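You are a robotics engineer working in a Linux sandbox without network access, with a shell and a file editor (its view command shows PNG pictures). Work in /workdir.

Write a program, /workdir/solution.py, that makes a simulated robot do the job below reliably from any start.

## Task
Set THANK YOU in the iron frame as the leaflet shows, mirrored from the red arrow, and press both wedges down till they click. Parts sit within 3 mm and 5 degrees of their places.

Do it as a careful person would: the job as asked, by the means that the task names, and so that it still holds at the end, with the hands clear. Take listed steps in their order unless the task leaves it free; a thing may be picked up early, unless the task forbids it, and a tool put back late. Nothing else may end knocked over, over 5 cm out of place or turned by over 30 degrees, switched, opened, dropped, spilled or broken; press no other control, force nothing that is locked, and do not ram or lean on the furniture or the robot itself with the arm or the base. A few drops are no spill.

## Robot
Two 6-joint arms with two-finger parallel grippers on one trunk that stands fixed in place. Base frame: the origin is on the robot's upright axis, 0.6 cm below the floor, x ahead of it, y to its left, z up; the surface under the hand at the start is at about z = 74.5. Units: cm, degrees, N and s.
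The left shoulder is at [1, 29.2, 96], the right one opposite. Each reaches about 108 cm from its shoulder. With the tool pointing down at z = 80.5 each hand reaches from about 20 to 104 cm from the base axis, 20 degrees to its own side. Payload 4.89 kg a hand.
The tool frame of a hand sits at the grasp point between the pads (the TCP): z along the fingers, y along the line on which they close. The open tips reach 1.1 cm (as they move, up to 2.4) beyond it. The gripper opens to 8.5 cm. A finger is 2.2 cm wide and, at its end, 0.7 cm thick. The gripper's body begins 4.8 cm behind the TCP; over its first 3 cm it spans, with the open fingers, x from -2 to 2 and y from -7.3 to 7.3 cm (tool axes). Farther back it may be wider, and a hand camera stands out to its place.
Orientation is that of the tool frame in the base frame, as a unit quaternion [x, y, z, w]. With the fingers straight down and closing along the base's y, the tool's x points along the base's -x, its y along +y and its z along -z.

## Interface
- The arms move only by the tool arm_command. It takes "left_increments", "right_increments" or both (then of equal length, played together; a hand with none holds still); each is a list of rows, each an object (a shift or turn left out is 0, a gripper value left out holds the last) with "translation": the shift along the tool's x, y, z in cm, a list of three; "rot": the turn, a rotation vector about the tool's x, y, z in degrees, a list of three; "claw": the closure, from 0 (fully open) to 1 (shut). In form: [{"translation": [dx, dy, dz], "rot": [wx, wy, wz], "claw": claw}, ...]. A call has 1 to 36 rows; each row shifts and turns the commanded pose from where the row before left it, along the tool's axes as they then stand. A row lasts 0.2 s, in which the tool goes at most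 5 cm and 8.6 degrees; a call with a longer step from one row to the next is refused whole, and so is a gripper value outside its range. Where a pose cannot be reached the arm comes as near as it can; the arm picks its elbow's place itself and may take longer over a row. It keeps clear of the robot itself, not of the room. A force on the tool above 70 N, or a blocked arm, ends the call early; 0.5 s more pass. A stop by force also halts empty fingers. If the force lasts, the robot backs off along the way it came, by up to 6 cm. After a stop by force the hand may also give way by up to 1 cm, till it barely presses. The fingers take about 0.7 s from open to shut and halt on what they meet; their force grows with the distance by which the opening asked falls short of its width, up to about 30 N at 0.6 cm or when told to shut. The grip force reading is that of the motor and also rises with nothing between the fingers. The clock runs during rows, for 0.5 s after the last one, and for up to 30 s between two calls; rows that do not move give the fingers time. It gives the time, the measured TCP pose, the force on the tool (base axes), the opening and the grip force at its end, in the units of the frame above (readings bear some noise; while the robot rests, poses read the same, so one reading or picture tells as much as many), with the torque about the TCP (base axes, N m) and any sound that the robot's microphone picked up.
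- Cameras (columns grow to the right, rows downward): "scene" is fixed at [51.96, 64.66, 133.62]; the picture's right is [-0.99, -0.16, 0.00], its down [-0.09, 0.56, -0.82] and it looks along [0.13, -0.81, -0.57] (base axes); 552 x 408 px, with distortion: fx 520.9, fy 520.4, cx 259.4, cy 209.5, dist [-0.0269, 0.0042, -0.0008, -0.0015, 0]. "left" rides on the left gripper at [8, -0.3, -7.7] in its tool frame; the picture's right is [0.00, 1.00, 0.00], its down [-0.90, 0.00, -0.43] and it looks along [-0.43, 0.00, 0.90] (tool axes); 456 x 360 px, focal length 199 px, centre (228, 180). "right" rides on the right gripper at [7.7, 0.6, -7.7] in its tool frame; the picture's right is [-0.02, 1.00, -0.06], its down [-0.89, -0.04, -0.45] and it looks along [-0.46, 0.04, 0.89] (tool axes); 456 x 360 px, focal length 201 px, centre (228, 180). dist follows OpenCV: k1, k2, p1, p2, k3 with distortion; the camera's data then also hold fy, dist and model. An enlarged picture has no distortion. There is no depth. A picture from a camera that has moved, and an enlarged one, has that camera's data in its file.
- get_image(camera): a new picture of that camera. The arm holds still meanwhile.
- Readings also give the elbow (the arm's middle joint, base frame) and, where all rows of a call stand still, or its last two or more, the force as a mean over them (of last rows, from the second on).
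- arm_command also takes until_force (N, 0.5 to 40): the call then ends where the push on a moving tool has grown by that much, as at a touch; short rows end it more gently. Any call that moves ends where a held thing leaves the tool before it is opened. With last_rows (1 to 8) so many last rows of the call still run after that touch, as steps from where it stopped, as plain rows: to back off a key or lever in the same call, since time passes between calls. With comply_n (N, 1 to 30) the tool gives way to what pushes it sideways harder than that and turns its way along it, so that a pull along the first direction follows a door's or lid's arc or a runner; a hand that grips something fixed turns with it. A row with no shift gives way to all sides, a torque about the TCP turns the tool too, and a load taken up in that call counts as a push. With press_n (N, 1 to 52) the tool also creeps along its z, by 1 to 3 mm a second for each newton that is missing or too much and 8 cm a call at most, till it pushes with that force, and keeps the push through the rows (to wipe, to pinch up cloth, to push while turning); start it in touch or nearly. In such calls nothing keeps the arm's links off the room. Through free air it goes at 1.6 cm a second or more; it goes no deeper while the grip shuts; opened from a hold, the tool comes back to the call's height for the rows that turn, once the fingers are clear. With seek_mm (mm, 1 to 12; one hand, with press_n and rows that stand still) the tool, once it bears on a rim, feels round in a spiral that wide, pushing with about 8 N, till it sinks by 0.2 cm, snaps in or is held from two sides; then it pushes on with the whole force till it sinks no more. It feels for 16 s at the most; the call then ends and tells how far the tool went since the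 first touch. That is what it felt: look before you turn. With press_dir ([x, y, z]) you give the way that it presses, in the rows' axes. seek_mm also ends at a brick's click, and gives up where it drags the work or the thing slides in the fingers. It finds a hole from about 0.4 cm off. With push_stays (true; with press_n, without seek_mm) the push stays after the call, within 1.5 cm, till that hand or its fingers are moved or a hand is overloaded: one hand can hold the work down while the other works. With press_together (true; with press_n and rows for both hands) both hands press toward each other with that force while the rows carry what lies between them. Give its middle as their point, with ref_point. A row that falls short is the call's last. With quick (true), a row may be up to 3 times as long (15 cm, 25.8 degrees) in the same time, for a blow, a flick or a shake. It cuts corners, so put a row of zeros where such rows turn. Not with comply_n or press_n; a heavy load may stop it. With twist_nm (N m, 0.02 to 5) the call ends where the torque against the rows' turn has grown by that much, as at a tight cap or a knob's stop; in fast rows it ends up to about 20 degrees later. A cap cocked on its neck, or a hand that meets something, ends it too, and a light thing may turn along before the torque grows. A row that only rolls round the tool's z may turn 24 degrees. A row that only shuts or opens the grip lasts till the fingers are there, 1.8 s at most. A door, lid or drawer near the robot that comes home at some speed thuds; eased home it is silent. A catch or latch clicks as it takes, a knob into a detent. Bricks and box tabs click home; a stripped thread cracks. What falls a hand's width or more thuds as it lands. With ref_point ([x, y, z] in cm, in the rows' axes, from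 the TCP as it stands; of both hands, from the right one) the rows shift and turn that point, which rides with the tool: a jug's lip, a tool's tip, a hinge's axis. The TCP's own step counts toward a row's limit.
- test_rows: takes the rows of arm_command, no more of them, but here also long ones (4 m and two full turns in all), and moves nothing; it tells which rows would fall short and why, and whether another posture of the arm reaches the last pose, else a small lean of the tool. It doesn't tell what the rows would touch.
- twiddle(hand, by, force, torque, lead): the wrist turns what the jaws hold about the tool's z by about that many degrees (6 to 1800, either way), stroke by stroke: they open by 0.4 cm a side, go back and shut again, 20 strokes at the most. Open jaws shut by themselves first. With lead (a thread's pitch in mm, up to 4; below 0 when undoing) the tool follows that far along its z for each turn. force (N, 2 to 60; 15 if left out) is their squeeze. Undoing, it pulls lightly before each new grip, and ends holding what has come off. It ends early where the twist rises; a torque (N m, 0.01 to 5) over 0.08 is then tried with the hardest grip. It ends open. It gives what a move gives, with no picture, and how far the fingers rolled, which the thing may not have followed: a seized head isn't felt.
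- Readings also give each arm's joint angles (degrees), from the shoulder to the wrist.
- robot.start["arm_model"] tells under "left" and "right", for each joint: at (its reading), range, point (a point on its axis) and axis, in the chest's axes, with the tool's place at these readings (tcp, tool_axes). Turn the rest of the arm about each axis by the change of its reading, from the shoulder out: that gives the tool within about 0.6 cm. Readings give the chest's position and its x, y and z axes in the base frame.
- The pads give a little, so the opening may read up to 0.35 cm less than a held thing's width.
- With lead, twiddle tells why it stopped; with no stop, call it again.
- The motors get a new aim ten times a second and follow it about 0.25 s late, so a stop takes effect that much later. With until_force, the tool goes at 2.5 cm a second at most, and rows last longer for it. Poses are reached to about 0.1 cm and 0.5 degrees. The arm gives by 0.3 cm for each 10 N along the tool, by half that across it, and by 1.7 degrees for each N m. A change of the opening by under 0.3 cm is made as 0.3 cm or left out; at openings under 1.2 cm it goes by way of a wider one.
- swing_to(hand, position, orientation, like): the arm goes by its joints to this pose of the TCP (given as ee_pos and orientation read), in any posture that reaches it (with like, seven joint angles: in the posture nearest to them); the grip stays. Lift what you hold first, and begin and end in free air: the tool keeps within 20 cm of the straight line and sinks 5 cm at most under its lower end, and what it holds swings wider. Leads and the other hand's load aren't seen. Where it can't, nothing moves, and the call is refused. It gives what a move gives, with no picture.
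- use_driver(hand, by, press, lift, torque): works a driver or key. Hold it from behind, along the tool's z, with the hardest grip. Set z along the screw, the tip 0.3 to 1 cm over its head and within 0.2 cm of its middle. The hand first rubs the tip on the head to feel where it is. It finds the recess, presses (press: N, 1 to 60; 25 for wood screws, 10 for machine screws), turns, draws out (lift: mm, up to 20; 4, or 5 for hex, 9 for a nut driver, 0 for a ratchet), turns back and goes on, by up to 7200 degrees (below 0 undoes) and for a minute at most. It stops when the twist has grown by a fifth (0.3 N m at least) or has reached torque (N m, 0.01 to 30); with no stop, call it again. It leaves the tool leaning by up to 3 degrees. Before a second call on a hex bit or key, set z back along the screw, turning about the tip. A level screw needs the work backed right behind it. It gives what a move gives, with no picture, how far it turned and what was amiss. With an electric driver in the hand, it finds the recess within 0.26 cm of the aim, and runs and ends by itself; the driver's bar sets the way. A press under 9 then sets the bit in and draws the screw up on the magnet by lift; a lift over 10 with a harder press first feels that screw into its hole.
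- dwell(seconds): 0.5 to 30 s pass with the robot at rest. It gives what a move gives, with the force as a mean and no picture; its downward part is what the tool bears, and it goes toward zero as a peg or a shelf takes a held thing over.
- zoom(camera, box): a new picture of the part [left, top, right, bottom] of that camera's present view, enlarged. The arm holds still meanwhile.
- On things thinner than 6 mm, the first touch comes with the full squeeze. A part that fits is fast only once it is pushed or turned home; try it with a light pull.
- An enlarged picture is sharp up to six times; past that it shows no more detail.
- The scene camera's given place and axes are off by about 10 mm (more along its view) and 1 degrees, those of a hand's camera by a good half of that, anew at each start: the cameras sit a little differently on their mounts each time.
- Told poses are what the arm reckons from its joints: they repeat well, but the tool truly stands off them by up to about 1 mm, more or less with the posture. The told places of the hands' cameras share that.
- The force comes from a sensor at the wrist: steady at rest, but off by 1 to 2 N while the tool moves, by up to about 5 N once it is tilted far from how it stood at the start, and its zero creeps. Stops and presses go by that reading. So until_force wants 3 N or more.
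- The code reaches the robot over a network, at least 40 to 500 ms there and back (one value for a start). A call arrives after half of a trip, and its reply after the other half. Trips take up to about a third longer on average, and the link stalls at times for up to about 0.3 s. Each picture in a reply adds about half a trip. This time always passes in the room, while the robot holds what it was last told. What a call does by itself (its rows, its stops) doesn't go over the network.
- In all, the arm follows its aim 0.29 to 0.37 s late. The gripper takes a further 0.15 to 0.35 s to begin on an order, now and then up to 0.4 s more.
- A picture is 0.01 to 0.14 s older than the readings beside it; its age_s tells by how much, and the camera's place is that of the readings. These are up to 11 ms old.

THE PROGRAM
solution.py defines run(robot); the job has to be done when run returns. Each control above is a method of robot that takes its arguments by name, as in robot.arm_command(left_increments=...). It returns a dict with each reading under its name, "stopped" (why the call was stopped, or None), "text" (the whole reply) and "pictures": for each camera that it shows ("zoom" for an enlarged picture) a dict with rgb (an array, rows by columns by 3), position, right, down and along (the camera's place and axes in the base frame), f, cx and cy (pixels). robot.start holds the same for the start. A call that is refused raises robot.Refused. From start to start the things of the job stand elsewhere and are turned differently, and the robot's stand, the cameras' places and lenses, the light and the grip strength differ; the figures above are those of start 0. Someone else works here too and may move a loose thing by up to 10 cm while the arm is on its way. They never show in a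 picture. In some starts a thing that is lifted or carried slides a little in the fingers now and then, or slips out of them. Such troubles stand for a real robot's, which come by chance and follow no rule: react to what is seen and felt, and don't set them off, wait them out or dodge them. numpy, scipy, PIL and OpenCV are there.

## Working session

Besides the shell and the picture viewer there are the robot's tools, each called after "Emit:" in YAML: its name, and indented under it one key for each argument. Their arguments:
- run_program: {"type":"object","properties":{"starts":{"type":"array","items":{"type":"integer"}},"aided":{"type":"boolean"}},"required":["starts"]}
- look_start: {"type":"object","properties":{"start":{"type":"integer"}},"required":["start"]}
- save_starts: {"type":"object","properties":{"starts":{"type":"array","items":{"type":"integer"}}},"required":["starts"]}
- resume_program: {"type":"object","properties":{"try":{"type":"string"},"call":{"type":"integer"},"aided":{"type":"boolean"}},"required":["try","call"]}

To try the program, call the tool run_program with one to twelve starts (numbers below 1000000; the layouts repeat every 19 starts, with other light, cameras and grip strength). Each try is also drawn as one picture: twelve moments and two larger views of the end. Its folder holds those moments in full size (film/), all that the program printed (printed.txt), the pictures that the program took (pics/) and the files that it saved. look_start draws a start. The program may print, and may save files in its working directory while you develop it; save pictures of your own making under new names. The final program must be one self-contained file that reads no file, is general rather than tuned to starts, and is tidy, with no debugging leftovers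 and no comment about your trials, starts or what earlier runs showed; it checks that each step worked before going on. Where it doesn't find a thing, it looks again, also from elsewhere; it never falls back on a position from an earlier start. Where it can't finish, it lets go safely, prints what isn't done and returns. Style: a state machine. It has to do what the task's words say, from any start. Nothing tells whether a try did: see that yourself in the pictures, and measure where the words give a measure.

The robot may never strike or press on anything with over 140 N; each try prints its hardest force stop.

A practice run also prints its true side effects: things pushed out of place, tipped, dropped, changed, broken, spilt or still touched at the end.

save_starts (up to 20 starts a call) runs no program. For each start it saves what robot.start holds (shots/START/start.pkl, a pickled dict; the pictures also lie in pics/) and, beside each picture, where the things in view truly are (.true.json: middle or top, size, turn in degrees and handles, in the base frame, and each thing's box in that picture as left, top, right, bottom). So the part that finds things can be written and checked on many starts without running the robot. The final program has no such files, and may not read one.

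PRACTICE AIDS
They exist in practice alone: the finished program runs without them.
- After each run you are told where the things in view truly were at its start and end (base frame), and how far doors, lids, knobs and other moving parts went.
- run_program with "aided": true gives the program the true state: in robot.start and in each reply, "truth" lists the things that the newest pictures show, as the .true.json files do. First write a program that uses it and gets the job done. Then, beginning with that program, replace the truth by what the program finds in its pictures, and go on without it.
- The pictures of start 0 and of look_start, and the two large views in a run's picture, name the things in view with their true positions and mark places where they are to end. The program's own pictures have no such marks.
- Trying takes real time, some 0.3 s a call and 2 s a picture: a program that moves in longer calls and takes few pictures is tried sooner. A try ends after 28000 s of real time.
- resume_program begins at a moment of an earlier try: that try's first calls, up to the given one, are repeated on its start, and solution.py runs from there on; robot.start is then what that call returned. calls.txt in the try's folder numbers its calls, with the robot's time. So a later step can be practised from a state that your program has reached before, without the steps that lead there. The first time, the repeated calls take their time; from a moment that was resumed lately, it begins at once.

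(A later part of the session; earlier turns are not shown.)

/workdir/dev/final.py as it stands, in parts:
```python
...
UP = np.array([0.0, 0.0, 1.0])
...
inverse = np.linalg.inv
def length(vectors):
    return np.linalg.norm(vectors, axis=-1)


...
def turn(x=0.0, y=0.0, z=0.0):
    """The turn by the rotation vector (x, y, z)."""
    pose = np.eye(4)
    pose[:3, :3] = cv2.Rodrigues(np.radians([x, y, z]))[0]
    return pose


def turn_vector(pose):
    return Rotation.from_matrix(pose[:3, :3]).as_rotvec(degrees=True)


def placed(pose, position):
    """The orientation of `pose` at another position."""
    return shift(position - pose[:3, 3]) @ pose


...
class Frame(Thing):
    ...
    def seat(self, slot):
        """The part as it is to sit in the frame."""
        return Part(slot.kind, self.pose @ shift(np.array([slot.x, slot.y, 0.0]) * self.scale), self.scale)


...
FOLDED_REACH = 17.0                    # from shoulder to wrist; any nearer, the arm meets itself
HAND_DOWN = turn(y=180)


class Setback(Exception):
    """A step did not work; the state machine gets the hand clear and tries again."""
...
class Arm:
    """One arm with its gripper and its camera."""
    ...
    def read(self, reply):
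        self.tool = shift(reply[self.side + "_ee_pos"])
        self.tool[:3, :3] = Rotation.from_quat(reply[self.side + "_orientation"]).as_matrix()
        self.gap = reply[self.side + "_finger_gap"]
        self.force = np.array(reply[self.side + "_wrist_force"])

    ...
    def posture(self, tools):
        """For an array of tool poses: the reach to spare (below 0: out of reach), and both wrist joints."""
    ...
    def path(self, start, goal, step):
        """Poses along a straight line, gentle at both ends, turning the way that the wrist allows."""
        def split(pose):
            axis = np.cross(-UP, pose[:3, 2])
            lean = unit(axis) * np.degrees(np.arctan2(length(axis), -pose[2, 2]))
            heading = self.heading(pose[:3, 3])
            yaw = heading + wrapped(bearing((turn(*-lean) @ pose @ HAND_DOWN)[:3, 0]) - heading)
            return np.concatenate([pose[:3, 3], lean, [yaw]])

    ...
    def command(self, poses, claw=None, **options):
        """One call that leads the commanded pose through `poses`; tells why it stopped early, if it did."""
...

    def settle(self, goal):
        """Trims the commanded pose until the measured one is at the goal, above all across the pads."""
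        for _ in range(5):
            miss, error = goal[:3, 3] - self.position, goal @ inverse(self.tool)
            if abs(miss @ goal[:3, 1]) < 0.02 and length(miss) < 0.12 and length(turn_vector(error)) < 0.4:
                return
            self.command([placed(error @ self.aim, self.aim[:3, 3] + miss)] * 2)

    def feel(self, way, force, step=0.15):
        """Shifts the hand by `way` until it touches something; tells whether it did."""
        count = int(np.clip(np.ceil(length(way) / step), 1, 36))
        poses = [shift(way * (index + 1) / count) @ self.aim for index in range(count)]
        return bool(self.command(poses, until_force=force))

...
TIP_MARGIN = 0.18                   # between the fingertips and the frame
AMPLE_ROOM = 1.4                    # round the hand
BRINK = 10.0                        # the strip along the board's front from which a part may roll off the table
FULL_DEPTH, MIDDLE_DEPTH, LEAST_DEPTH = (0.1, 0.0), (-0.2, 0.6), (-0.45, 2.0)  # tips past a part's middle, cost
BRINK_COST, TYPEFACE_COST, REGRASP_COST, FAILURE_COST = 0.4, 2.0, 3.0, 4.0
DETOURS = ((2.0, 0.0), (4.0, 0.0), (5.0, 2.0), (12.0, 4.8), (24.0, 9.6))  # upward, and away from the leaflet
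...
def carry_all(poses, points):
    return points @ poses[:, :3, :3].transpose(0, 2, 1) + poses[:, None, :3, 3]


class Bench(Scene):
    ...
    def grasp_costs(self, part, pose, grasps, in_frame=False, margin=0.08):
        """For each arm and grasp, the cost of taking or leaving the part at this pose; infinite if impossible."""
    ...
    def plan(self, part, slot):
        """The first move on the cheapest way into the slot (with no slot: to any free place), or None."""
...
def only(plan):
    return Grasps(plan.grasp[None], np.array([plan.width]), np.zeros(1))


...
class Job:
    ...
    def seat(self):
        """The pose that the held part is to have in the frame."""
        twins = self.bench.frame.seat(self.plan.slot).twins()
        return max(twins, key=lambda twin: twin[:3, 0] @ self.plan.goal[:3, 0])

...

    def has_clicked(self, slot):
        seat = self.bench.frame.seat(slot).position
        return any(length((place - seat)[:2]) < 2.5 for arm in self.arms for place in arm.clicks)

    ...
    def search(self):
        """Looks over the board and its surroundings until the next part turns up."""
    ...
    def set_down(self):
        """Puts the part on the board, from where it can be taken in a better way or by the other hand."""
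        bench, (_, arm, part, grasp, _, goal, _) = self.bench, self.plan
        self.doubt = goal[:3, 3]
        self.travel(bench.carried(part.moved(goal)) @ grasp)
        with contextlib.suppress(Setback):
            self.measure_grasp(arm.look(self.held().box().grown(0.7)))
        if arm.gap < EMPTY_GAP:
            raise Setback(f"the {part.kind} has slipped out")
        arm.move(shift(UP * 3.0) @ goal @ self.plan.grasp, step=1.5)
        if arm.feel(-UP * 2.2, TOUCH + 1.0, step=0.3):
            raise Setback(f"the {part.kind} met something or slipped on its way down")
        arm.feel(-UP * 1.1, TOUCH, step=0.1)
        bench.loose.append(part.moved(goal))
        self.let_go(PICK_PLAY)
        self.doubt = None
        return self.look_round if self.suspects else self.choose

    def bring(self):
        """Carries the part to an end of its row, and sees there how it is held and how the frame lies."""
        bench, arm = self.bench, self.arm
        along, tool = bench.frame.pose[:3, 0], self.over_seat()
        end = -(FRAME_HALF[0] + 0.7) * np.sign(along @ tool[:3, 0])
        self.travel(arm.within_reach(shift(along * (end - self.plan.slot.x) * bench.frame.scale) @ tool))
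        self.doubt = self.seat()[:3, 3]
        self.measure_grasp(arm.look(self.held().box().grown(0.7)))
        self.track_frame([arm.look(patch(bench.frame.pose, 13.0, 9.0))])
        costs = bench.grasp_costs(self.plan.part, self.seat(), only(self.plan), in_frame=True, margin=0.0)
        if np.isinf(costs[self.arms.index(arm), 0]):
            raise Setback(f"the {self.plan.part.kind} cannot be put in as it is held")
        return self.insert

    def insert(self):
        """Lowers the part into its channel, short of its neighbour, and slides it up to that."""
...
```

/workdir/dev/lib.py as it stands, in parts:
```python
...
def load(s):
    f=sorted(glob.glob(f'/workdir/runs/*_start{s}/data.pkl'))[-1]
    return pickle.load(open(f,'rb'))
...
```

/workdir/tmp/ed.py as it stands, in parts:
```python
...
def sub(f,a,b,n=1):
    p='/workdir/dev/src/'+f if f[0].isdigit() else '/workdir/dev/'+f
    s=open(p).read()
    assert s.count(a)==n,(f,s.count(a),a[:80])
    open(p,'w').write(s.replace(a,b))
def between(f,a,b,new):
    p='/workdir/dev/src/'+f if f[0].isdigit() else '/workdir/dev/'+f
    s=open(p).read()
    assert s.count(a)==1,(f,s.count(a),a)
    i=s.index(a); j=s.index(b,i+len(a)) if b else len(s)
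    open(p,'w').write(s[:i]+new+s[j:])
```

```bash
cd /workdir && sed -n 1068,1285p solution.py
```

```text
@lru_cache(maxsize=None)
def all_grasps(kind, scale):
    """Grasps across each pair of faces, from all round, more or less deep and off the middle."""
    size = 2 * scale * part_shape(kind).half
    ways = [(turn(z=yaw), size[int(yaw % 180 == 0)], 0.0) for yaw in range(0, 360, 90)]
    ways += [(shift(UP * (size[2] / 2 - scale)) @ turn(x=roll), size[2], TYPEFACE_COST) for roll in (90, -90)]
    entries = []
    for (axes, width, extra), pitch, (depth, cost), aside in itertools.product(
            ways, range(0, 360, 15), (FULL_DEPTH, MIDDLE_DEPTH, LEAST_DEPTH), (0.0, -0.55, 0.55)):
        tool = axes @ HAND_DOWN @ turn(y=pitch) @ shift([aside, 0.0, depth - tip_reach(width)])
        entries.append((tool, width, cost + extra + 0.5 * abs(aside)))
    return Grasps(*map(np.array, zip(*entries)))


@lru_cache(maxsize=64)
def hand_spheres(gap, play):
    """Rows of (x, y, z, radius) in the tool's axes that cover the hand as it shuts by `play` to `gap`."""
    rows = []
    for back, half_width, thickness in ((0.0, 1.12, 0.75), (0.6, 0.85, 1.4), (1.2, 1.12, 0.8), (1.4, 0.85, 1.45),
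                                        (2.4, 1.1, 1.6), (4.2, 1.7, 3.8)):
        for x, y in itertools.product(np.linspace(-1, 1, 5), np.linspace(0, 1, 4)):
            if abs(x) == 1 or y == 1:
                rows += [(x * half_width, side * (gap / 2 + y * (thickness + play / 2)), tip_reach(gap) - back, 0.0)
                         for side in (1, -1)]
    return np.vstack([rows, HAND_SPHERES])


def carry_all(poses, points):
    return points @ poses[:, :3, :3].transpose(0, 2, 1) + poses[:, None, :3, 3]


class Bench(Scene):
    """The scene, and the moves that are possible in it."""

    def __init__(self, arms):
        super().__init__()
        self.arms = arms

    def carried(self, part):
        """The pose of the part straight above where it is, at the height for carrying."""
        rise = self.board.top() + CARRY_HEIGHT - part.box().bottom()
        return shift(UP * max(rise, 1.0)) @ part.pose

    def obstacles(self, arm, part=None, with_frame=True):
        table = Box(self.board.pose @ shift(-UP * (self.board.half[2] + 50.0)), np.array([200.0, 200.0, 50.0]))
        boxes = [table, self.board] + [other.box() for other in self.others(part)] + [self.frame.box()] * with_frame
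        boxes.append(self.leaflet.grown(0.4))
        return boxes + [box for other in self.arms if other is not arm for box in other.resting_bulk()]

    @staticmethod
    def clearance(arm, tools, spheres, obstacles):
        """For each tool pose, the room between the hand or wrist and the obstacles; none if out of reach."""
        spare, wrist, joint = arm.posture(tools)
        points = np.concatenate([carry_all(tools, spheres[:, :3]), wrist[:, None], joint[:, None]], axis=1)
        radii = np.append(spheres[:, 3], (7.0, 7.0))
        middles = points.mean(axis=0)
        spreads, lows = length(points - middles).max(axis=0) + radii, points[..., 2].min(axis=0) - radii
        room = np.where(spare > 0, AMPLE_ROOM, 0.0)
        for box in obstacles:
            near = (box.distance(middles) < spreads + AMPLE_ROOM) & (lows < box.top() + AMPLE_ROOM)
            if near.any():
                room = np.minimum(room, (box.distance(points[:, near]) - radii[near]).min(axis=1))
        return room

    def route(self, arm, goal, load=None):
        """Poses that lead the hand, with the part `load` in it, into free air and on to the goal; or None."""
        if self.leaflet is None:
            return [goal]
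        spheres = hand_spheres(arm.gap, 0.0)
        if load:
            spheres = np.vstack([spheres, at_height(carry(inverse(arm.tool), load.box().corners()), 0.0)])

        def detour(rise, retreat):
            away = shift(rise * UP - retreat * self.board.pose[:3, 1])
            poses = [away @ arm.aim] + arm.path(away @ arm.aim, away @ goal, 3.0)[::-4][::-1]
            return [arm.within_reach(pose) for pose in poses] + [goal]

        for stations in itertools.chain([[goal]], itertools.starmap(detour, DETOURS)):
            poses = [pose for leg in zip([arm.aim] + stations, stations) for pose in arm.path(*leg, 2.0)]
            rooms = self.clearance(arm, np.array([arm.aim] + poses), spheres, self.obstacles(arm))
            least = min(rooms[0], rooms[-1]) - 0.2
            if rooms.min() > least and rooms[np.argmax(rooms > 0):].min() > 0:
                return stations
        return None

    def drop_heights(self, tools, width):
        """How far over its seat the part has to be let go so that the fingertips stay off the frame."""
        tips = np.array([[-1.1, 0.0, tip_reach(width)], [1.1, 0.0, tip_reach(width)]])
        return np.maximum(self.frame.position[2] + TIP_MARGIN - carry_all(tools, tips)[..., 2].min(axis=1), 0.0)

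    def grasp_costs(self, part, pose, grasps, in_frame=False, margin=0.08):
        """For each arm and grasp, the cost of taking or leaving the part at this pose; infinite if impossible."""
        costs = np.full((len(self.arms), len(grasps.tools)), np.inf)
        tools = pose @ grasps.tools
        lean = np.degrees(np.arccos(np.clip(-tools[:, 2, 2], -1.0, 1.0)))
        for width in set(grasps.widths):
            chosen = np.flatnonzero((grasps.widths == width) & (lean < 62.0))
            base, low = grasps.costs[chosen] + (lean[chosen] / 30.0) ** 2, tools[chosen]
            if in_frame:
                drop = self.drop_heights(low, width)
                low[:, 2, 3] += drop
                fits = (drop < 0.62) & (lean[chosen] < 35.0) & (np.abs(grasps.tools[chosen, 1, 1]) > 0.9)
                base += np.where(fits, 4.0 * drop ** 2 + (lean[chosen] / 20.0) ** 4, np.inf)
            if not np.isfinite(base).any():
                continue
            spheres = hand_spheres(width, RELEASE_PLAY if in_frame else PICK_PLAY)
            for index, arm in enumerate(self.arms):
                obstacles = self.obstacles(arm, part, with_frame=not in_frame)
                ways = (low, low @ shift(-UP * 1.5), low @ shift(-UP * HOVER), shift(UP * (CARRY_HEIGHT + 1.0)) @ low)
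                room = np.min([self.clearance(arm, way, spheres, obstacles) for way in ways], axis=0)
                spare, _, joint = arm.posture(low)
                total = (base + 4.0 * np.maximum(0.55 - room, 0.0) + 0.3 * np.maximum(4.0 - spare, 0.0)
                         + length(joint - arm.base) / 60.0 + FAILURE_COST * arm.failures_near(low))
                costs[index, chosen] = np.where(room > margin, total, np.inf)
        return costs

    def into_brink(self, points):
        return np.maximum(BRINK - self.board.half[1] - carry(inverse(self.board.pose), points)[..., 1], 0.0)

    def free_spots(self, part):
        """A few places on the board with room to set the part down: near it, and within both arms' reach."""
        half = self.board.half
        points = carry(self.board.pose, [(x, y, half[2]) for x in np.arange(4.0 - half[0], half[0] - 4.0)
                                         for y in np.arange(4.0 - half[1], half[1] - 4.0)])
        room = np.min([thing.box().plan_distance(points) for thing in self.others(part) + [self.frame]], axis=0)
        room -= length(part.box().half)
        points, cramp = points[room > 0.5], 8.0 * np.maximum(3.5 - room[room > 0.5], 0.0)
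        spots = []
        way = length(points - self.frame.position) + 0.5 * length(points - part.position)
        stretch = 2.0 * np.max([length(points - arm.base) for arm in self.arms], axis=0)
        risk = 8.0 * self.into_brink(points)
        for costs in (way + risk, stretch + risk, way + risk, stretch, stretch):
            spots += [point for point in points[np.argsort(costs + cramp)]
                      if all(length(point - spot) > 7.0 for spot in spots)][:1]
        return spots

    def stops(self, part, faces, grasps):
        """Poses in which the part could be set down on the board, and the grasps' costs there."""
        poses, costs = [], [np.zeros((0, len(self.arms), len(grasps.tools)))]
        for (rank, spot), face, yaw in itertools.product(enumerate(self.free_spots(part)), faces, range(0, 360, 45)):
            poses.append(placed(self.frame.pose, spot) @ turn(z=yaw) @ resting(part.kind, part.scale, face))
            extra = 0.1 * rank + BRINK_COST * self.into_brink(spot)
            costs.append(self.grasp_costs(part, poses[-1], grasps)[None] + extra)
        return poses, np.concatenate(costs)

    def plan(self, part, slot):
        """The first move on the cheapest way into the slot (with no slot: to any free place), or None."""
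        grasps, toppled = all_grasps(part.kind, part.scale), tilt(part.pose) >= 45.0
        start = self.grasp_costs(part, part.pose, grasps)
        if slot:
            poses = self.frame.seat(slot).twins()
            costs = np.array([self.grasp_costs(part, pose, grasps, in_frame=True) for pose in poses])
        else:
            poses, costs = self.stops(part, UPRIGHT + TOPPLED if toppled else UPRIGHT, grasps)
        useful = (grasps.costs == MIDDLE_DEPTH[1]) | toppled
        for row in (*start, *costs.min(axis=0, initial=np.inf), *(start + costs).min(axis=0, initial=np.inf)):
            useful[np.argsort(row)[:12]] = True
        grasps, start, costs = Grasps(*(field[useful] for field in grasps)), start[:, useful], costs[..., useful]
        ends = len(poses)
        for faces, enough in ((UPRIGHT, 2.0 * REGRASP_COST), (SIDEWAYS, 6.0 * REGRASP_COST), (None, np.inf)):
            remaining = np.where(np.arange(len(poses)) < ends, 0.0, np.inf)
            for _ in range(3):
                onward = (costs + remaining[:, None, None]).min(axis=0)
                remaining[ends:] = REGRASP_COST + (costs[ends:] + onward).min(axis=(1, 2))
            totals = start + costs + remaining[:, None, None]
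            if totals.min(initial=np.inf) < enough or faces is None or np.isinf(start).all():
                break
            more_poses, more_costs = self.stops(part, faces, grasps)
            poses, costs = poses + more_poses, np.concatenate([costs, more_costs])
        if np.isinf(totals).all():
            return None
        goal, arm, grasp = np.unravel_index(totals.argmin(), totals.shape)
        return Plan(totals.min(), self.arms[arm], part, grasps.tools[grasp], grasps.widths[grasp], poses[goal],
                    slot if goal < ends else None)

    def next_move(self, parts, slot):
        """A move that clears the slot, brings one of the parts nearer to it, or makes room to take one; or None."""
        def nearness(other, thing):
            return thing.box().distance(other.world(other.shape.edges.points)).min()

        in_the_way = [other for other in self.loose if nearness(other, self.frame.seat(slot)) < 0.8]
        strangers = [other for other in in_the_way if other not in parts]
        movers = strangers or in_the_way or parts
        neighbours = [other for other in self.loose
                      if other not in movers and other.kind not in SPARES and nearness(other, movers[0]) < 3.0]
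        for options in ((self.plan(part, None if strangers else slot) for part in movers),
                        (self.plan(part, None) for part in neighbours),
                        (self.plan_by_edges(part) for part in movers)):
            if plans := list(filter(None, options)):
                return min(plans, key=lambda plan: plan.cost)
        return None

    def plan_by_edges(self, part):
        """A move to the board that takes a part that is stuck aslant as though it lay level; or None."""
        level = part.levelled()
        slant = inverse(level.pose) @ part.pose
        sag = shift(UP * (level.box().bottom() - part.box().bottom()))
        plan = self.plan(level, None)
        return plan and plan._replace(part=part, grasp=inverse(slant) @ plan.grasp, goal=sag @ plan.goal @ slant)

    def plan_set_down(self, plan):
        """The plan changed to end on the board, for a part that is already in the hand; or None."""
        as_it_hangs = placed(HAND_DOWN @ inverse(plan.grasp), np.zeros(3))
        for faces in (UPRIGHT + TOPPLED, [as_it_hangs]):
            poses, costs = self.stops(plan.part, faces, only(plan))
            costs = costs[:, self.arms.index(plan.arm), 0]
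            if np.isfinite(costs).any():
                return plan._replace(goal=poses[costs.argmin()], slot=None)
        return None


def only(plan):
    return Grasps(plan.grasp[None], np.array([plan.width]), np.zeros(1))


# ------------------------------------------------------------------------------------------------
```

```bash
cd /workdir && grep -H "blocked" runs/*/log.txt runs/*/printed.txt | cut -c1-200; cat > tmp/blk.py <<'E'
import pickle,numpy as np,sys
from scipy.spatial.transform import Rotation as R
np.set_printoptions(suppress=True,precision=2,linewidth=200)
start,calls=pickle.load(open('runs/034_start42/record.pkl','rb'))
print(start['arm_model']['right'])
for i in range(458,473):
    n,k,r=calls[i]
    if n!='arm_command': continue
    M=R.from_quat(r['right_orientation']).as_matrix()
    print(i+1,r['right_ee_pos'],'z',M[:,2],'x',M[:,0],r['right_joint angles'],r['right_elbow'],r['stopped'])
print(calls[469][2]['text']); print(calls[470][2]['text'])
E
python3 tmp/blk.py; ls runs/034_start42/film; ls runs/034_start42
```

```text
runs/034_start42/log.txt:      #470 {'stopped': 'stopped in row 10 (right hand): the arm was blocked (forearm on something outside); the commanded
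{'at': [-3.58, 20.48, 0.0, 86.8, 107.42, 90.04, -3.64], 'range': [[-170.0, 170.0], [-95.0, 112.0], [0.0, 0.0], [2.0, 164.0], [-66.0, 273.0], [-170.0, 170.0], [-175.0, 175.0]], 'point': [[6.0, -42.0, 0.0], [6.86, -28.23, 0.0], [6.86, -28.23, 0.0], [20.89, -42.23, 39.81], [58.24, -44.56, 28.17], [59.04, -31.89, 28.17], [69.04, -32.52, 18.19]], 'axis': [[0.0, 0.0, 1.0], [0.0624, 0.9981, 0.0], [0.0, 0.0, 0.0], [0.0624, 0.9981, 0.0], [-0.0624, -0.9981, 0.0], [-0.9981, 0.0624, -0.0023], [0.0023, -0.0008, -1.0]], 'slides': [False, False, False, False, False, False, False], 'tcp': [69.07, -32.53, 3.98], 'tool_axes': [[-1.0, -0.0011, -0.0023], [-0.0011, 1.0, -0.0008], [0.0023, -0.0008, -1.0]]}
459 [60.29, -19.3, 82.13] z [-0.04 -0.04 -1.  ] x [ 0.74  0.67 -0.06] [10.2, 28.0, 0.0, 105.0, 130.2, 91.6, 148.2] [25.5, -37.79, 133.5] None
460 [57.78, -21.54, 81.36] z [ 0.37  0.33 -0.87] x [-0.65 -0.58 -0.5 ] [-1.2, 24.9, 0.0, 132.0, 179.7, 70.3, -38.9] [23.91, -41.71, 134.5] None
462 [58.43, -20.77, 79.71] z [ 0.37  0.33 -0.87] x [-0.64 -0.58 -0.5 ] [-0.3, 28.4, 0.0, 130.8, 182.4, 70.5, -38.3] [26.2, -41.41, 133.41] None
463 [59.49, -20.06, 77.62] z [ 0.37  0.33 -0.87] x [-0.64 -0.58 -0.5 ] [0.6, 32.7, 0.0, 128.8, 184.9, 70.8, -37.4] [28.91, -40.99, 131.81] None
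464 [59.48, -20.06, 77.6] z [ 0.37  0.33 -0.87] x [-0.64 -0.58 -0.5 ] [0.6, 32.7, 0.0, 128.8, 185.0, 70.8, -37.4] [29.0, -41.01, 131.81] None
465 [59.34, -19.91, 82.26] z [ 0.37  0.33 -0.87] x [-0.64 -0.58 -0.5 ] [0.8, 25.2, 0.0, 128.7, 177.5, 70.9, -37.2] [24.1, -40.99, 134.41] None
466 [58.69, -20.71, 81.49] z [ 0.65  0.58 -0.5 ] x [0.37 0.34 0.87] [-9.5, 46.3, 0.0, 137.0, 230.6, 47.6, 147.5] [36.4, -46.42, 125.4] None
468 [58.63, -20.66, 79.65] z [ 0.66  0.59 -0.46] x [0.34 0.32 0.89] [-10.1, 52.2, 0.0, 135.5, 237.5, 45.8, 149.0] [39.19, -47.18, 122.1] None
469 [58.65, -20.66, 77.53] z [ 0.66  0.59 -0.46] x [0.34 0.32 0.89] [-10.1, 56.2, 0.0, 134.0, 240.1, 45.9, 149.0] [40.91, -47.5, 119.61] None
470 [58.77, -20.7, 78.17] z [ 0.67  0.59 -0.46] x [0.34 0.32 0.89] [-10.1, 55.0, 0.0, 134.4, 239.4, 46.0, 149.0] [40.4, -47.41, 120.4] stopped in row 10 (right hand): the arm was blocked (forearm on something outside); the commanded pose is now the measured one
471 [58.77, -20.71, 78.18] z [ 0.66  0.59 -0.46] x [0.33 0.32 0.89] [-10.1, 55.0, 0.0, 134.4, 239.4, 46.0, 149.0] [40.4, -47.41, 120.4] None
472 [55.82, -23.34, 80.28] z [ 0.67  0.59 -0.46] x [0.34 0.32 0.89] [-15.7, 51.6, 0.0, 141.6, 239.4, 41.8, 143.5] [38.32, -50.4, 122.4] None
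473 [60.04, -19.6, 82.18] z [ 0. -0. -1.] x [-0.75 -0.66  0.  ] [9.4, 26.7, 0.0, 108.0, 134.7, 90.2, -32.1] [24.81, -38.21, 134.01] None
t: 902.2
left_ee_pos: [38.86, 60.89, 108.02]
left_orientation: [-0.428, 0.904, 0.001, 0.002]
left_wrist_force: [-0.3, 0.5, -0.7]
left_ft_torque: [-0.05, -0.03, 0.01]
left_finger_gap: 0.0
left_grip_force: 16.6
left_joint angles: [-50.6, -18.8, 0.0, 114.8, 96.3, 90.0, 0.1]
left_elbow: [-2.11, 30.99, 136.18]
right_ee_pos: [58.77, -20.7, 78.17]
right_orientation: [0.797, 0.308, 0.487, -0.18]
right_wrist_force: [0.6, -1.7, -1.0]
right_ft_torque: [0.08, -0.03, 0.2]
right_finger_gap: 3.2
right_grip_force: 20.8
right_joint angles: [-10.1, 55.0, 0.0, 134.4, 239.4, 46.0, 149.0]
right_elbow: [40.4, -47.41, 120.4]
right joints allow a turn about the tool's z of: [20.0, -320.0]
the right forearm leant on something, up to 102 N
chest position: [-0.01, 0.02, 96.01]
chest axes: [[1.0, 0.0, 0.0], [0.0, 1.0, -0.0001], [0.0, 0.0001, 1.0]]
hardest press of base, trunk or arm so far: 102 N
stops so far: 1
stopped in row 10 (right hand): the arm was blocked (forearm on something outside); the commanded pose is now the measured one
t: 903.6
left_ee_pos: [38.87, 60.88, 108.02]
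left_orientation: [-0.428, 0.904, 0.001, 0.002]
left_wrist_force: [-0.1, 0.5, -0.5]
left_mean force: [-0.05, 0.29, -0.72]
left_ft_torque: [-0.05, 0.0, 0.0]
left_finger_gap: 0.0
left_grip_force: 16.9
left_joint angles: [-50.6, -18.8, 0.0, 114.8, 96.3, 90.0, 0.1]
left_elbow: [-2.11, 30.99, 136.18]
right_ee_pos: [58.77, -20.71, 78.18]
right_orientation: [0.797, 0.309, 0.487, -0.18]
right_wrist_force: [0.8, -1.9, 0.6]
right_mean force: [0.82, -1.83, 0.23]
right_ft_torque: [0.09, -0.01, 0.23]
right_finger_gap: 4.15
right_grip_force: 0.1
right_joint angles: [-10.1, 55.0, 0.0, 134.4, 239.4, 46.0, 149.0]
right_elbow: [40.4, -47.41, 120.4]
right joints allow a turn about the tool's z of: [20.0, -320.0]
chest position: [-0.01, 0.01, 96.01]
chest axes: [[1.0, 0.0, 0.0], [0.0, 1.0, 0.0], [0.0, 0.0, 1.0]]
hardest press of base, trunk or arm so far: 102 N
stops so far: 1
00_0s.png
01_42s.png
02_73s.png
03_125s.png
04_188s.png
05_247s.png
06_348s.png
07_434s.png
08_595s.png
09_817s.png
10_913s.png
11_1031s.png
calls.txt
cases.pkl
film
film.png
log.txt
pics
printed.txt
record.pkl
solution.py
```

View /workdir/runs/034_start42/film.png

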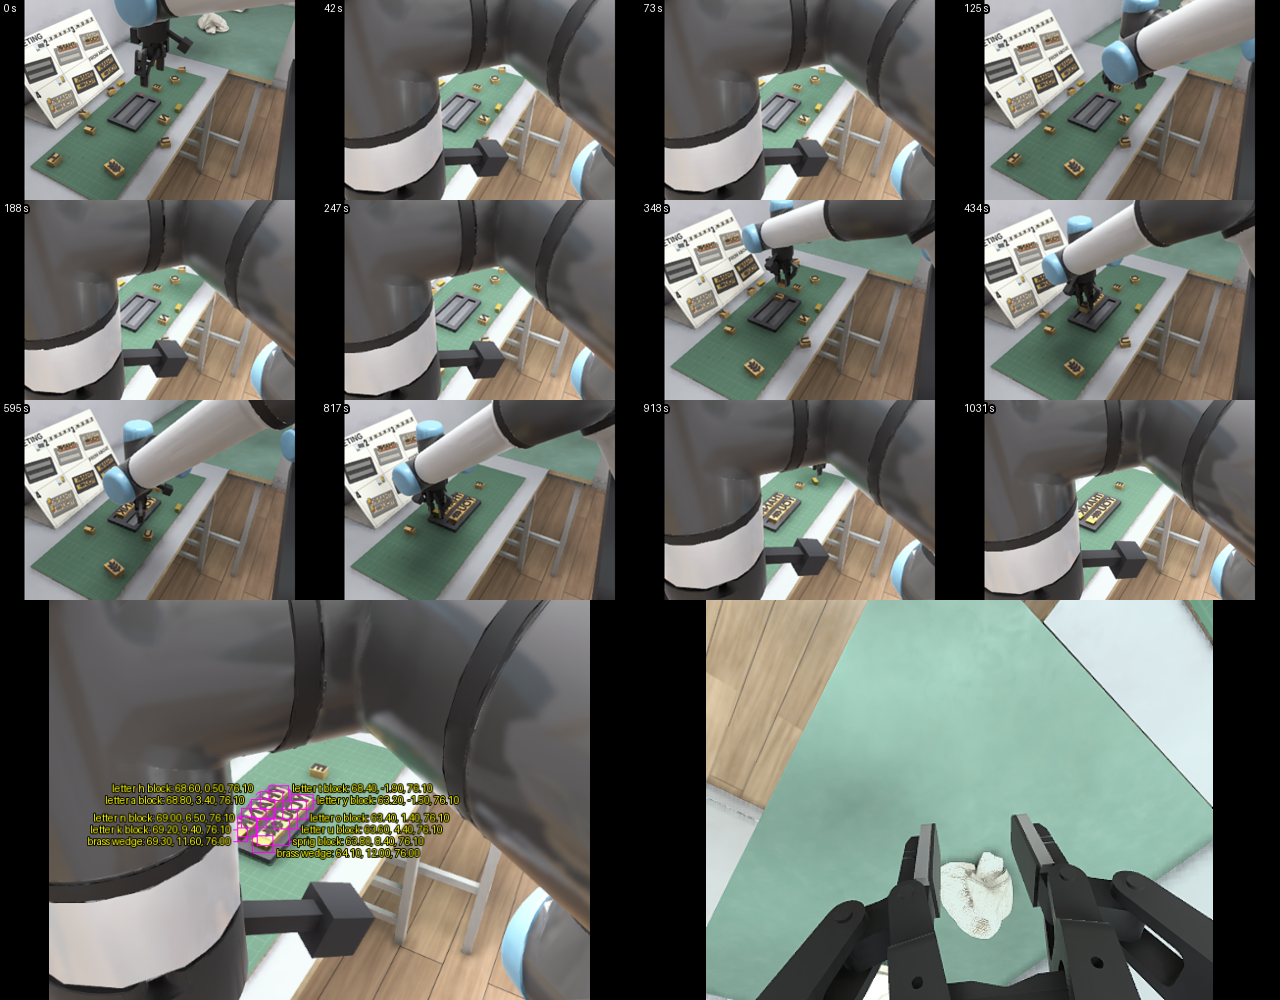

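```bash
cd /workdir && cat > tmp/low.py <<'E'
import pickle,numpy as np,sys,glob,re
sys.path.insert(0,'dev'); import final as S
np.set_printoptions(suppress=True,precision=1,linewidth=200)
class Rb: pass
out=[]
for f in sorted(glob.glob('runs/0*/record.pkl')):
    try: start,calls=pickle.load(open(f,'rb'))
    except Exception as e: continue
    lg=f.replace('record.pkl','log.txt')
    try: m=re.search(r'handeye \[.*?\] \[.*?\] \[(.*?)\]',open(lg).read())
    except Exception: continue
    if not m or 'arm_model' not in start or 'left' not in start['pictures']: continue
    fz=float(m.group(1).split()[2]); table=fz-1.55-0.8
    rb=Rb(); rb.start=start
    arms={h:S.Arm(rb,h) for h in('left','right')}
    best=(1e9,)
    for i,(n,k,r) in enumerate(calls):
        if n!='arm_command' or isinstance(r,str): continue
        h='left' if 'left_increments' in k else 'right'
        a=arms[h]; a.read(r); _,w,j=a.posture(a.tool[None])
        if j[0,2]-table<best[0]: best=(round(j[0,2]-table,1),i+1,h,j[0],round(np.degrees(np.arccos(-a.tool[2,2]))))
    out.append((best,f))
for b,f in sorted(out,key=lambda x:x[0][0])[:25]: print(f,*b)
print(len(out))
E
python3 tmp/low.py
```

```text
/workdir/tmp/low.py:21: RuntimeWarning: invalid value encountered in arccos
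  if j[0,2]-table<best[0]: best=(round(j[0,2]-table,1),i+1,h,j[0],round(np.degrees(np.arccos(-a.tool[2,2]))))
Traceback (most recent call last):
  File "/workdir/tmp/low.py", line 21, in <module>
    if j[0,2]-table<best[0]: best=(round(j[0,2]-table,1),i+1,h,j[0],round(np.degrees(np.arccos(-a.tool[2,2]))))
                                                                    ~~~~~^^^^^^^^^^^^^^^^^^^^^^^^^^^^^^^^^^^^^
ValueError: cannot convert float NaN to integer
```

```bash
cd /workdir && sed -i 's/np.arccos(-a.tool\[2,2\])/np.arccos(np.clip(-a.tool[2,2],-1,1))/' tmp/low.py && python3 tmp/low.py; cat tmp/mc.py; python3 - <<'E'
import json,glob
seen=set()
for f in sorted(glob.glob('/workdir/shots/*/pics/*.true.json')):
    d=json.load(open(f))
    things=d if isinstance(d,list) else d.get('things',d)
    for t in things:
        n=t.get('name') if isinstance(t,dict) else t
        if not any(w in n for w in('letter','wedge','sprig','frame','leaflet')):
            key=(f.split('/')[3],n)
            if key not in seen and 'board' not in n: seen.add(key); print(key,{k:v for k,v in t.items() if k not in('name','box')} if isinstance(t,dict) else things[t])
E
```

```text
runs/013_start12/record.pkl 6.1 373 right [ 33.5 -27.5  79.9] 63
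runs/033_start50/record.pkl 6.2 339 right [ 32.8 -29.   80. ] 62
runs/025_start31/record.pkl 6.3 443 right [ 33.  -28.6  80. ] 62
runs/018_start28/record.pkl 6.4 473 left [27.6 43.1 80.4] 62
runs/013_start4/record.pkl 6.8 392 right [ 36.8 -11.7  80.5] 62
runs/034_start40/record.pkl 7.5 325 left [42.7 -8.9 82.1] 60
runs/034_start42/record.pkl 7.5 469 right [ 33.9 -47.   81.1] 62
runs/018_start30/record.pkl 7.8 231 left [36.6 45.7 81. ] 60
runs/037_start61/record.pkl 7.9 367 right [ 35.4 -45.1  81.5] 60
runs/029_start37/record.pkl 8.0 355 right [ 28.2 -50.6  81.7] 60
runs/029_start38/record.pkl 8.2 474 right [41.4 -1.1 82.9] 60
runs/024_start21/record.pkl 8.4 217 left [34.9 41.7 83. ] 60
runs/025_start25/record.pkl 8.4 282 right [ 44.9 -40.7  82. ] 60
runs/037_start62/record.pkl 8.7 334 right [ 35.1 -28.2  81.8] 60
runs/029_start35/record.pkl 8.9 198 left [45.1 57.3 83.5] 60
runs/037_start24/record.pkl 8.9 323 right [ 35.  -28.1  81.9] 60
runs/029_start19/record.pkl 9.5 271 left [36.8 42.  84.1] 58
runs/024_start23/record.pkl 10.1 302 right [ 28.4 -42.   83.8] 60
runs/025_start20/record.pkl 10.1 157 left [47.4 40.  83.9] 60
runs/011_start7/record.pkl 11.3 334 right [ 41.8 -29.5  85.3] 50
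runs/025_start24/record.pkl 11.5 276 right [ 27.6 -48.5  84.5] 60
runs/024_start22/record.pkl 11.7 286 left [26.9 26.3 85.5] 57
runs/024_start20/record.pkl 11.9 215 left [34.7 44.2 85.8] 60
runs/034_start43/record.pkl 13.1 429 right [ 35.4 -28.3  86.1] 60
runs/018_start26/record.pkl 13.9 352 left [33.9 63.  87.9] 45
67
exec(open('/workdir/dev/lib.py').read())
seen=set(); rng=np.random.default_rng(int(sys.argv[1])+10*int(sys.argv[2])); N=0
for d in sorted(glob.glob('/workdir/runs/0*/cases.pkl'),reverse=True):
    run=d.split('/')[-2]; s=int(run.split('start')[1])%19
    if s in seen or int(run[:3])<14 or s%2!=int(sys.argv[1]): continue
    st,calls=pickle.load(open(d[:-9]+'/record.pkl','rb'))
    class R: start=st
    c=next((c for c in cases(run) if c.by=='pick'),None)
    if c is None or c.S.filled or len(c.S.loose)!=13: continue
    seen.add(s); B=c.S; loose0=list(B.loose)
    for trial in range(int(sys.argv[3])):
        B.arms=[Arm(R,k) for k in('right','left')]
        k=rng.choice([*range(11),9,10,10]); slot=SLOTS[k]; B.filled=SLOTS[:k]; B.loose=list(loose0)
        for sl in SLOTS[:k+1]: B.loose.remove(next(p for p in B.loose if p.kind==sl.kind))
        while True:
            xy=rng.uniform(-1,1,2)*(B.board.half[:2]+(4,3.5)); beyond=(np.abs(xy)-B.board.half[:2]).max()
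            f=rng.choice([0,0,1,2,1,2,3,4,5]); 
            w=Part(slot.kind,B.board.pose@shift([*xy,B.board.half[2]*(1 if beyond<0 else -1)])@turn(z=rng.uniform(0,360))@resting(slot.kind,B.frame.scale,(UPRIGHT+TOPPLED)[f]),B.frame.scale)
            pts=w.world(w.shape.edges.points)
            if all(b.distance(pts).min()>-0.001 for b in [B.board,B.leaflet,B.frame.box()]+[p.box() for p in B.others()]): break
        B.loose.append(w); o=[]; good=False
        for n in range(7):
            p=B.next_move([w],slot)
            if p is None: o.append('NONE'); break
            p.arm.tool=p.arm.aim=p.arm.rest; p.arm.gap=8.5
            r0=B.route(p.arm,p.part.pose@p.grasp@shift(-UP*HOVER))
            p.arm.tool=p.arm.aim=B.carried(p.part)@p.grasp; p.arm.gap=p.width; B.forget(p.part)
            goal=B.carried(p.part.moved(p.goal))@p.grasp
            if p.slot:
                along=B.frame.pose[:3,0]; end=-(FRAME_HALF[0]+.7)*np.sign(along@goal[:3,0]); goal=p.arm.within_reach(shift(along*(end-slot.x)*B.frame.scale)@goal)
            r=B.route(p.arm,goal,p.part.moved(B.carried(p.part)))
            z=r and carry(inverse(B.board.pose),[(t@inverse(p.grasp))[:3,3] for t in r])[:,2].max()
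            o.append(f"{p.part.kind[:2]}:{p.arm.side[0]}{p.cost:.0f}"+('' if r0 else ' NOWAY0')+(' NOWAY' if not r else f' HIGH{z:.0f}' if z>10 else ''))
            if p.slot: good=True; break
            q=p.part.moved(p.goal); B.loose.append(q)
            if p.part is w: w=q
        N+=1; t=' '.join(o)
        if not good or 'NO' in t or 'HIGH' in t: print(s,slot.kind,'face',f,xy.round(0),t,flush=True)
print('total',N)
('21', 'beech feed block') {'centre': [69.5, 72.8, 77.1], 'size': [5.7, 5.1, 4.9], 'yaw': -134.0, 'tilt': 0, 'foot_top_z': [74.6, 79.6]}
```

```bash
cd /workdir && cat tmp/ed.py; grep -l "def settle\|def clearance\|def set_down" dev/src/*.py; python3 - <<'E'
import glob,re,numpy as np
a=[]
for f in sorted(glob.glob('/workdir/runs/0[23]*/log.txt')):
    st=None
    for l in open(f):
        if l.startswith('['): st=l[1:l.index(']')]
        if 'grasp change' in l and st=='set_down':
            v=[np.array(x.split(),float) for x in re.findall(r'\[([^\]]*)\]',l)]
            a.append((np.linalg.norm(v[1]),np.linalg.norm(v[0])))
a=np.array(a); print(len(a)); print(np.sort(a[:,0]).round(1)[-25:]); print(np.sort(a[:,1]).round(2)[-15:])
E
```

```text
import re,sys
def sub(f,a,b,n=1):
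    p='/workdir/dev/src/'+f if f[0].isdigit() else '/workdir/dev/'+f
    s=open(p).read()
    assert s.count(a)==n,(f,s.count(a),a[:80])
    open(p,'w').write(s.replace(a,b))
def between(f,a,b,new):
    p='/workdir/dev/src/'+f if f[0].isdigit() else '/workdir/dev/'+f
    s=open(p).read()
    assert s.count(a)==1,(f,s.count(a),a)
    i=s.index(a); j=s.index(b,i+len(a)) if b else len(s)
    open(p,'w').write(s[:i]+new+s[j:])
dev/src/4_arm.py
dev/src/5_plan.py
dev/src/6_job.py
129
[ 2.6  2.7  2.8  2.9  2.9  3.   3.   3.1  3.1  3.2  3.4  4.2  5.2  5.7
  5.8  6.2  6.4  6.9 10.5 11.2 14.4 15.6 16.  20.7 27.8]
[0.3  0.3  0.3  0.32 0.32 0.32 0.38 0.43 0.44 0.48 0.48 0.5  0.54 0.69
 0.73]
```

```bash
cd /workdir && python3 - <<'E'
import sys; sys.path.insert(0,'tmp')
from ed import *
between('4_arm.py','    def settle(self, goal):','    def feel(','''    def settle(self, goal):
        """Trims the commanded pose until the measured one is at the goal, above all across the pads."""
        for slack in np.linspace(1.0, 2.0, 14):
            miss, twist = goal[:3, 3] - self.position, turn_vector(goal @ inverse(self.tool))
            if abs(miss @ goal[:3, 1]) < 0.02 * slack and length(miss) < 0.12 and length(twist) < 0.4 * slack:
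                return
            self.command([placed(turn(*TRIM_GAIN * twist) @ self.aim, self.aim[:3, 3] + TRIM_GAIN * miss)] * 2)

''')
sub('4_arm.py','''HAND_DOWN = turn(y=180)
''','''TRIM_GAIN = 0.7                        # below 1, since the joints move in small steps and would hunt
HAND_DOWN = turn(y=180)
''')
sub('5_plan.py','''AMPLE_ROOM = 1.4                    # round the hand
''','''AMPLE_ROOM = 1.4                    # round the hand
WRIST_RADIUS = 7.0
WRIST_HEADROOM = 6.0                # kept free under the forearm's end, which swings out over the side tables
''')
sub('5_plan.py','''        points = np.concatenate([carry_all(tools, spheres[:, :3]), wrist[:, None], joint[:, None]], axis=1)
        radii = np.append(spheres[:, 3], (7.0, 7.0))
''','''        joints = np.stack([wrist, joint, joint - UP * WRIST_HEADROOM], axis=1)
        points = np.concatenate([carry_all(tools, spheres[:, :3]), joints], axis=1)
        radii = np.append(spheres[:, 3], [WRIST_RADIUS] * 3)
''')
sub('6_job.py','''    def has_clicked(self, slot):
''','''    def can_leave_at(self, pose):
        """Whether hand and arm have room to leave the part at this pose, held as it is."""
        costs = self.bench.grasp_costs(self.plan.part, pose, only(self.plan), in_frame=bool(self.plan.slot), margin=0.0)
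        return np.isfinite(costs[self.arms.index(self.arm), 0])

    def has_clicked(self, slot):
''')
sub('6_job.py','''        costs = bench.grasp_costs(self.plan.part, self.seat(), only(self.plan), in_frame=True, margin=0.0)
        if np.isinf(costs[self.arms.index(arm), 0]):
''','''        if not self.can_leave_at(self.seat()):
''')
sub('6_job.py','''            raise Setback(f"the {part.kind} has slipped out")
''','''            raise Setback(f"the {part.kind} has slipped out")
        if length(turn_vector(inverse(grasp) @ self.plan.grasp)) > 5.0 and not self.can_leave_at(goal):
            raise Setback(f"the {part.kind} has turned in the fingers")
''')
E
./build.sh && (for i in 0 1; do timeout 550 python3 tmp/mc.py $i 3 8 > tmp/mc$i.txt 2>&1 & done; wait); cat tmp/mc0.txt tmp/mc1.txt; awk 'length>120' dev/final.py
```

```text
1914 solution.py
total 80
total 72
```

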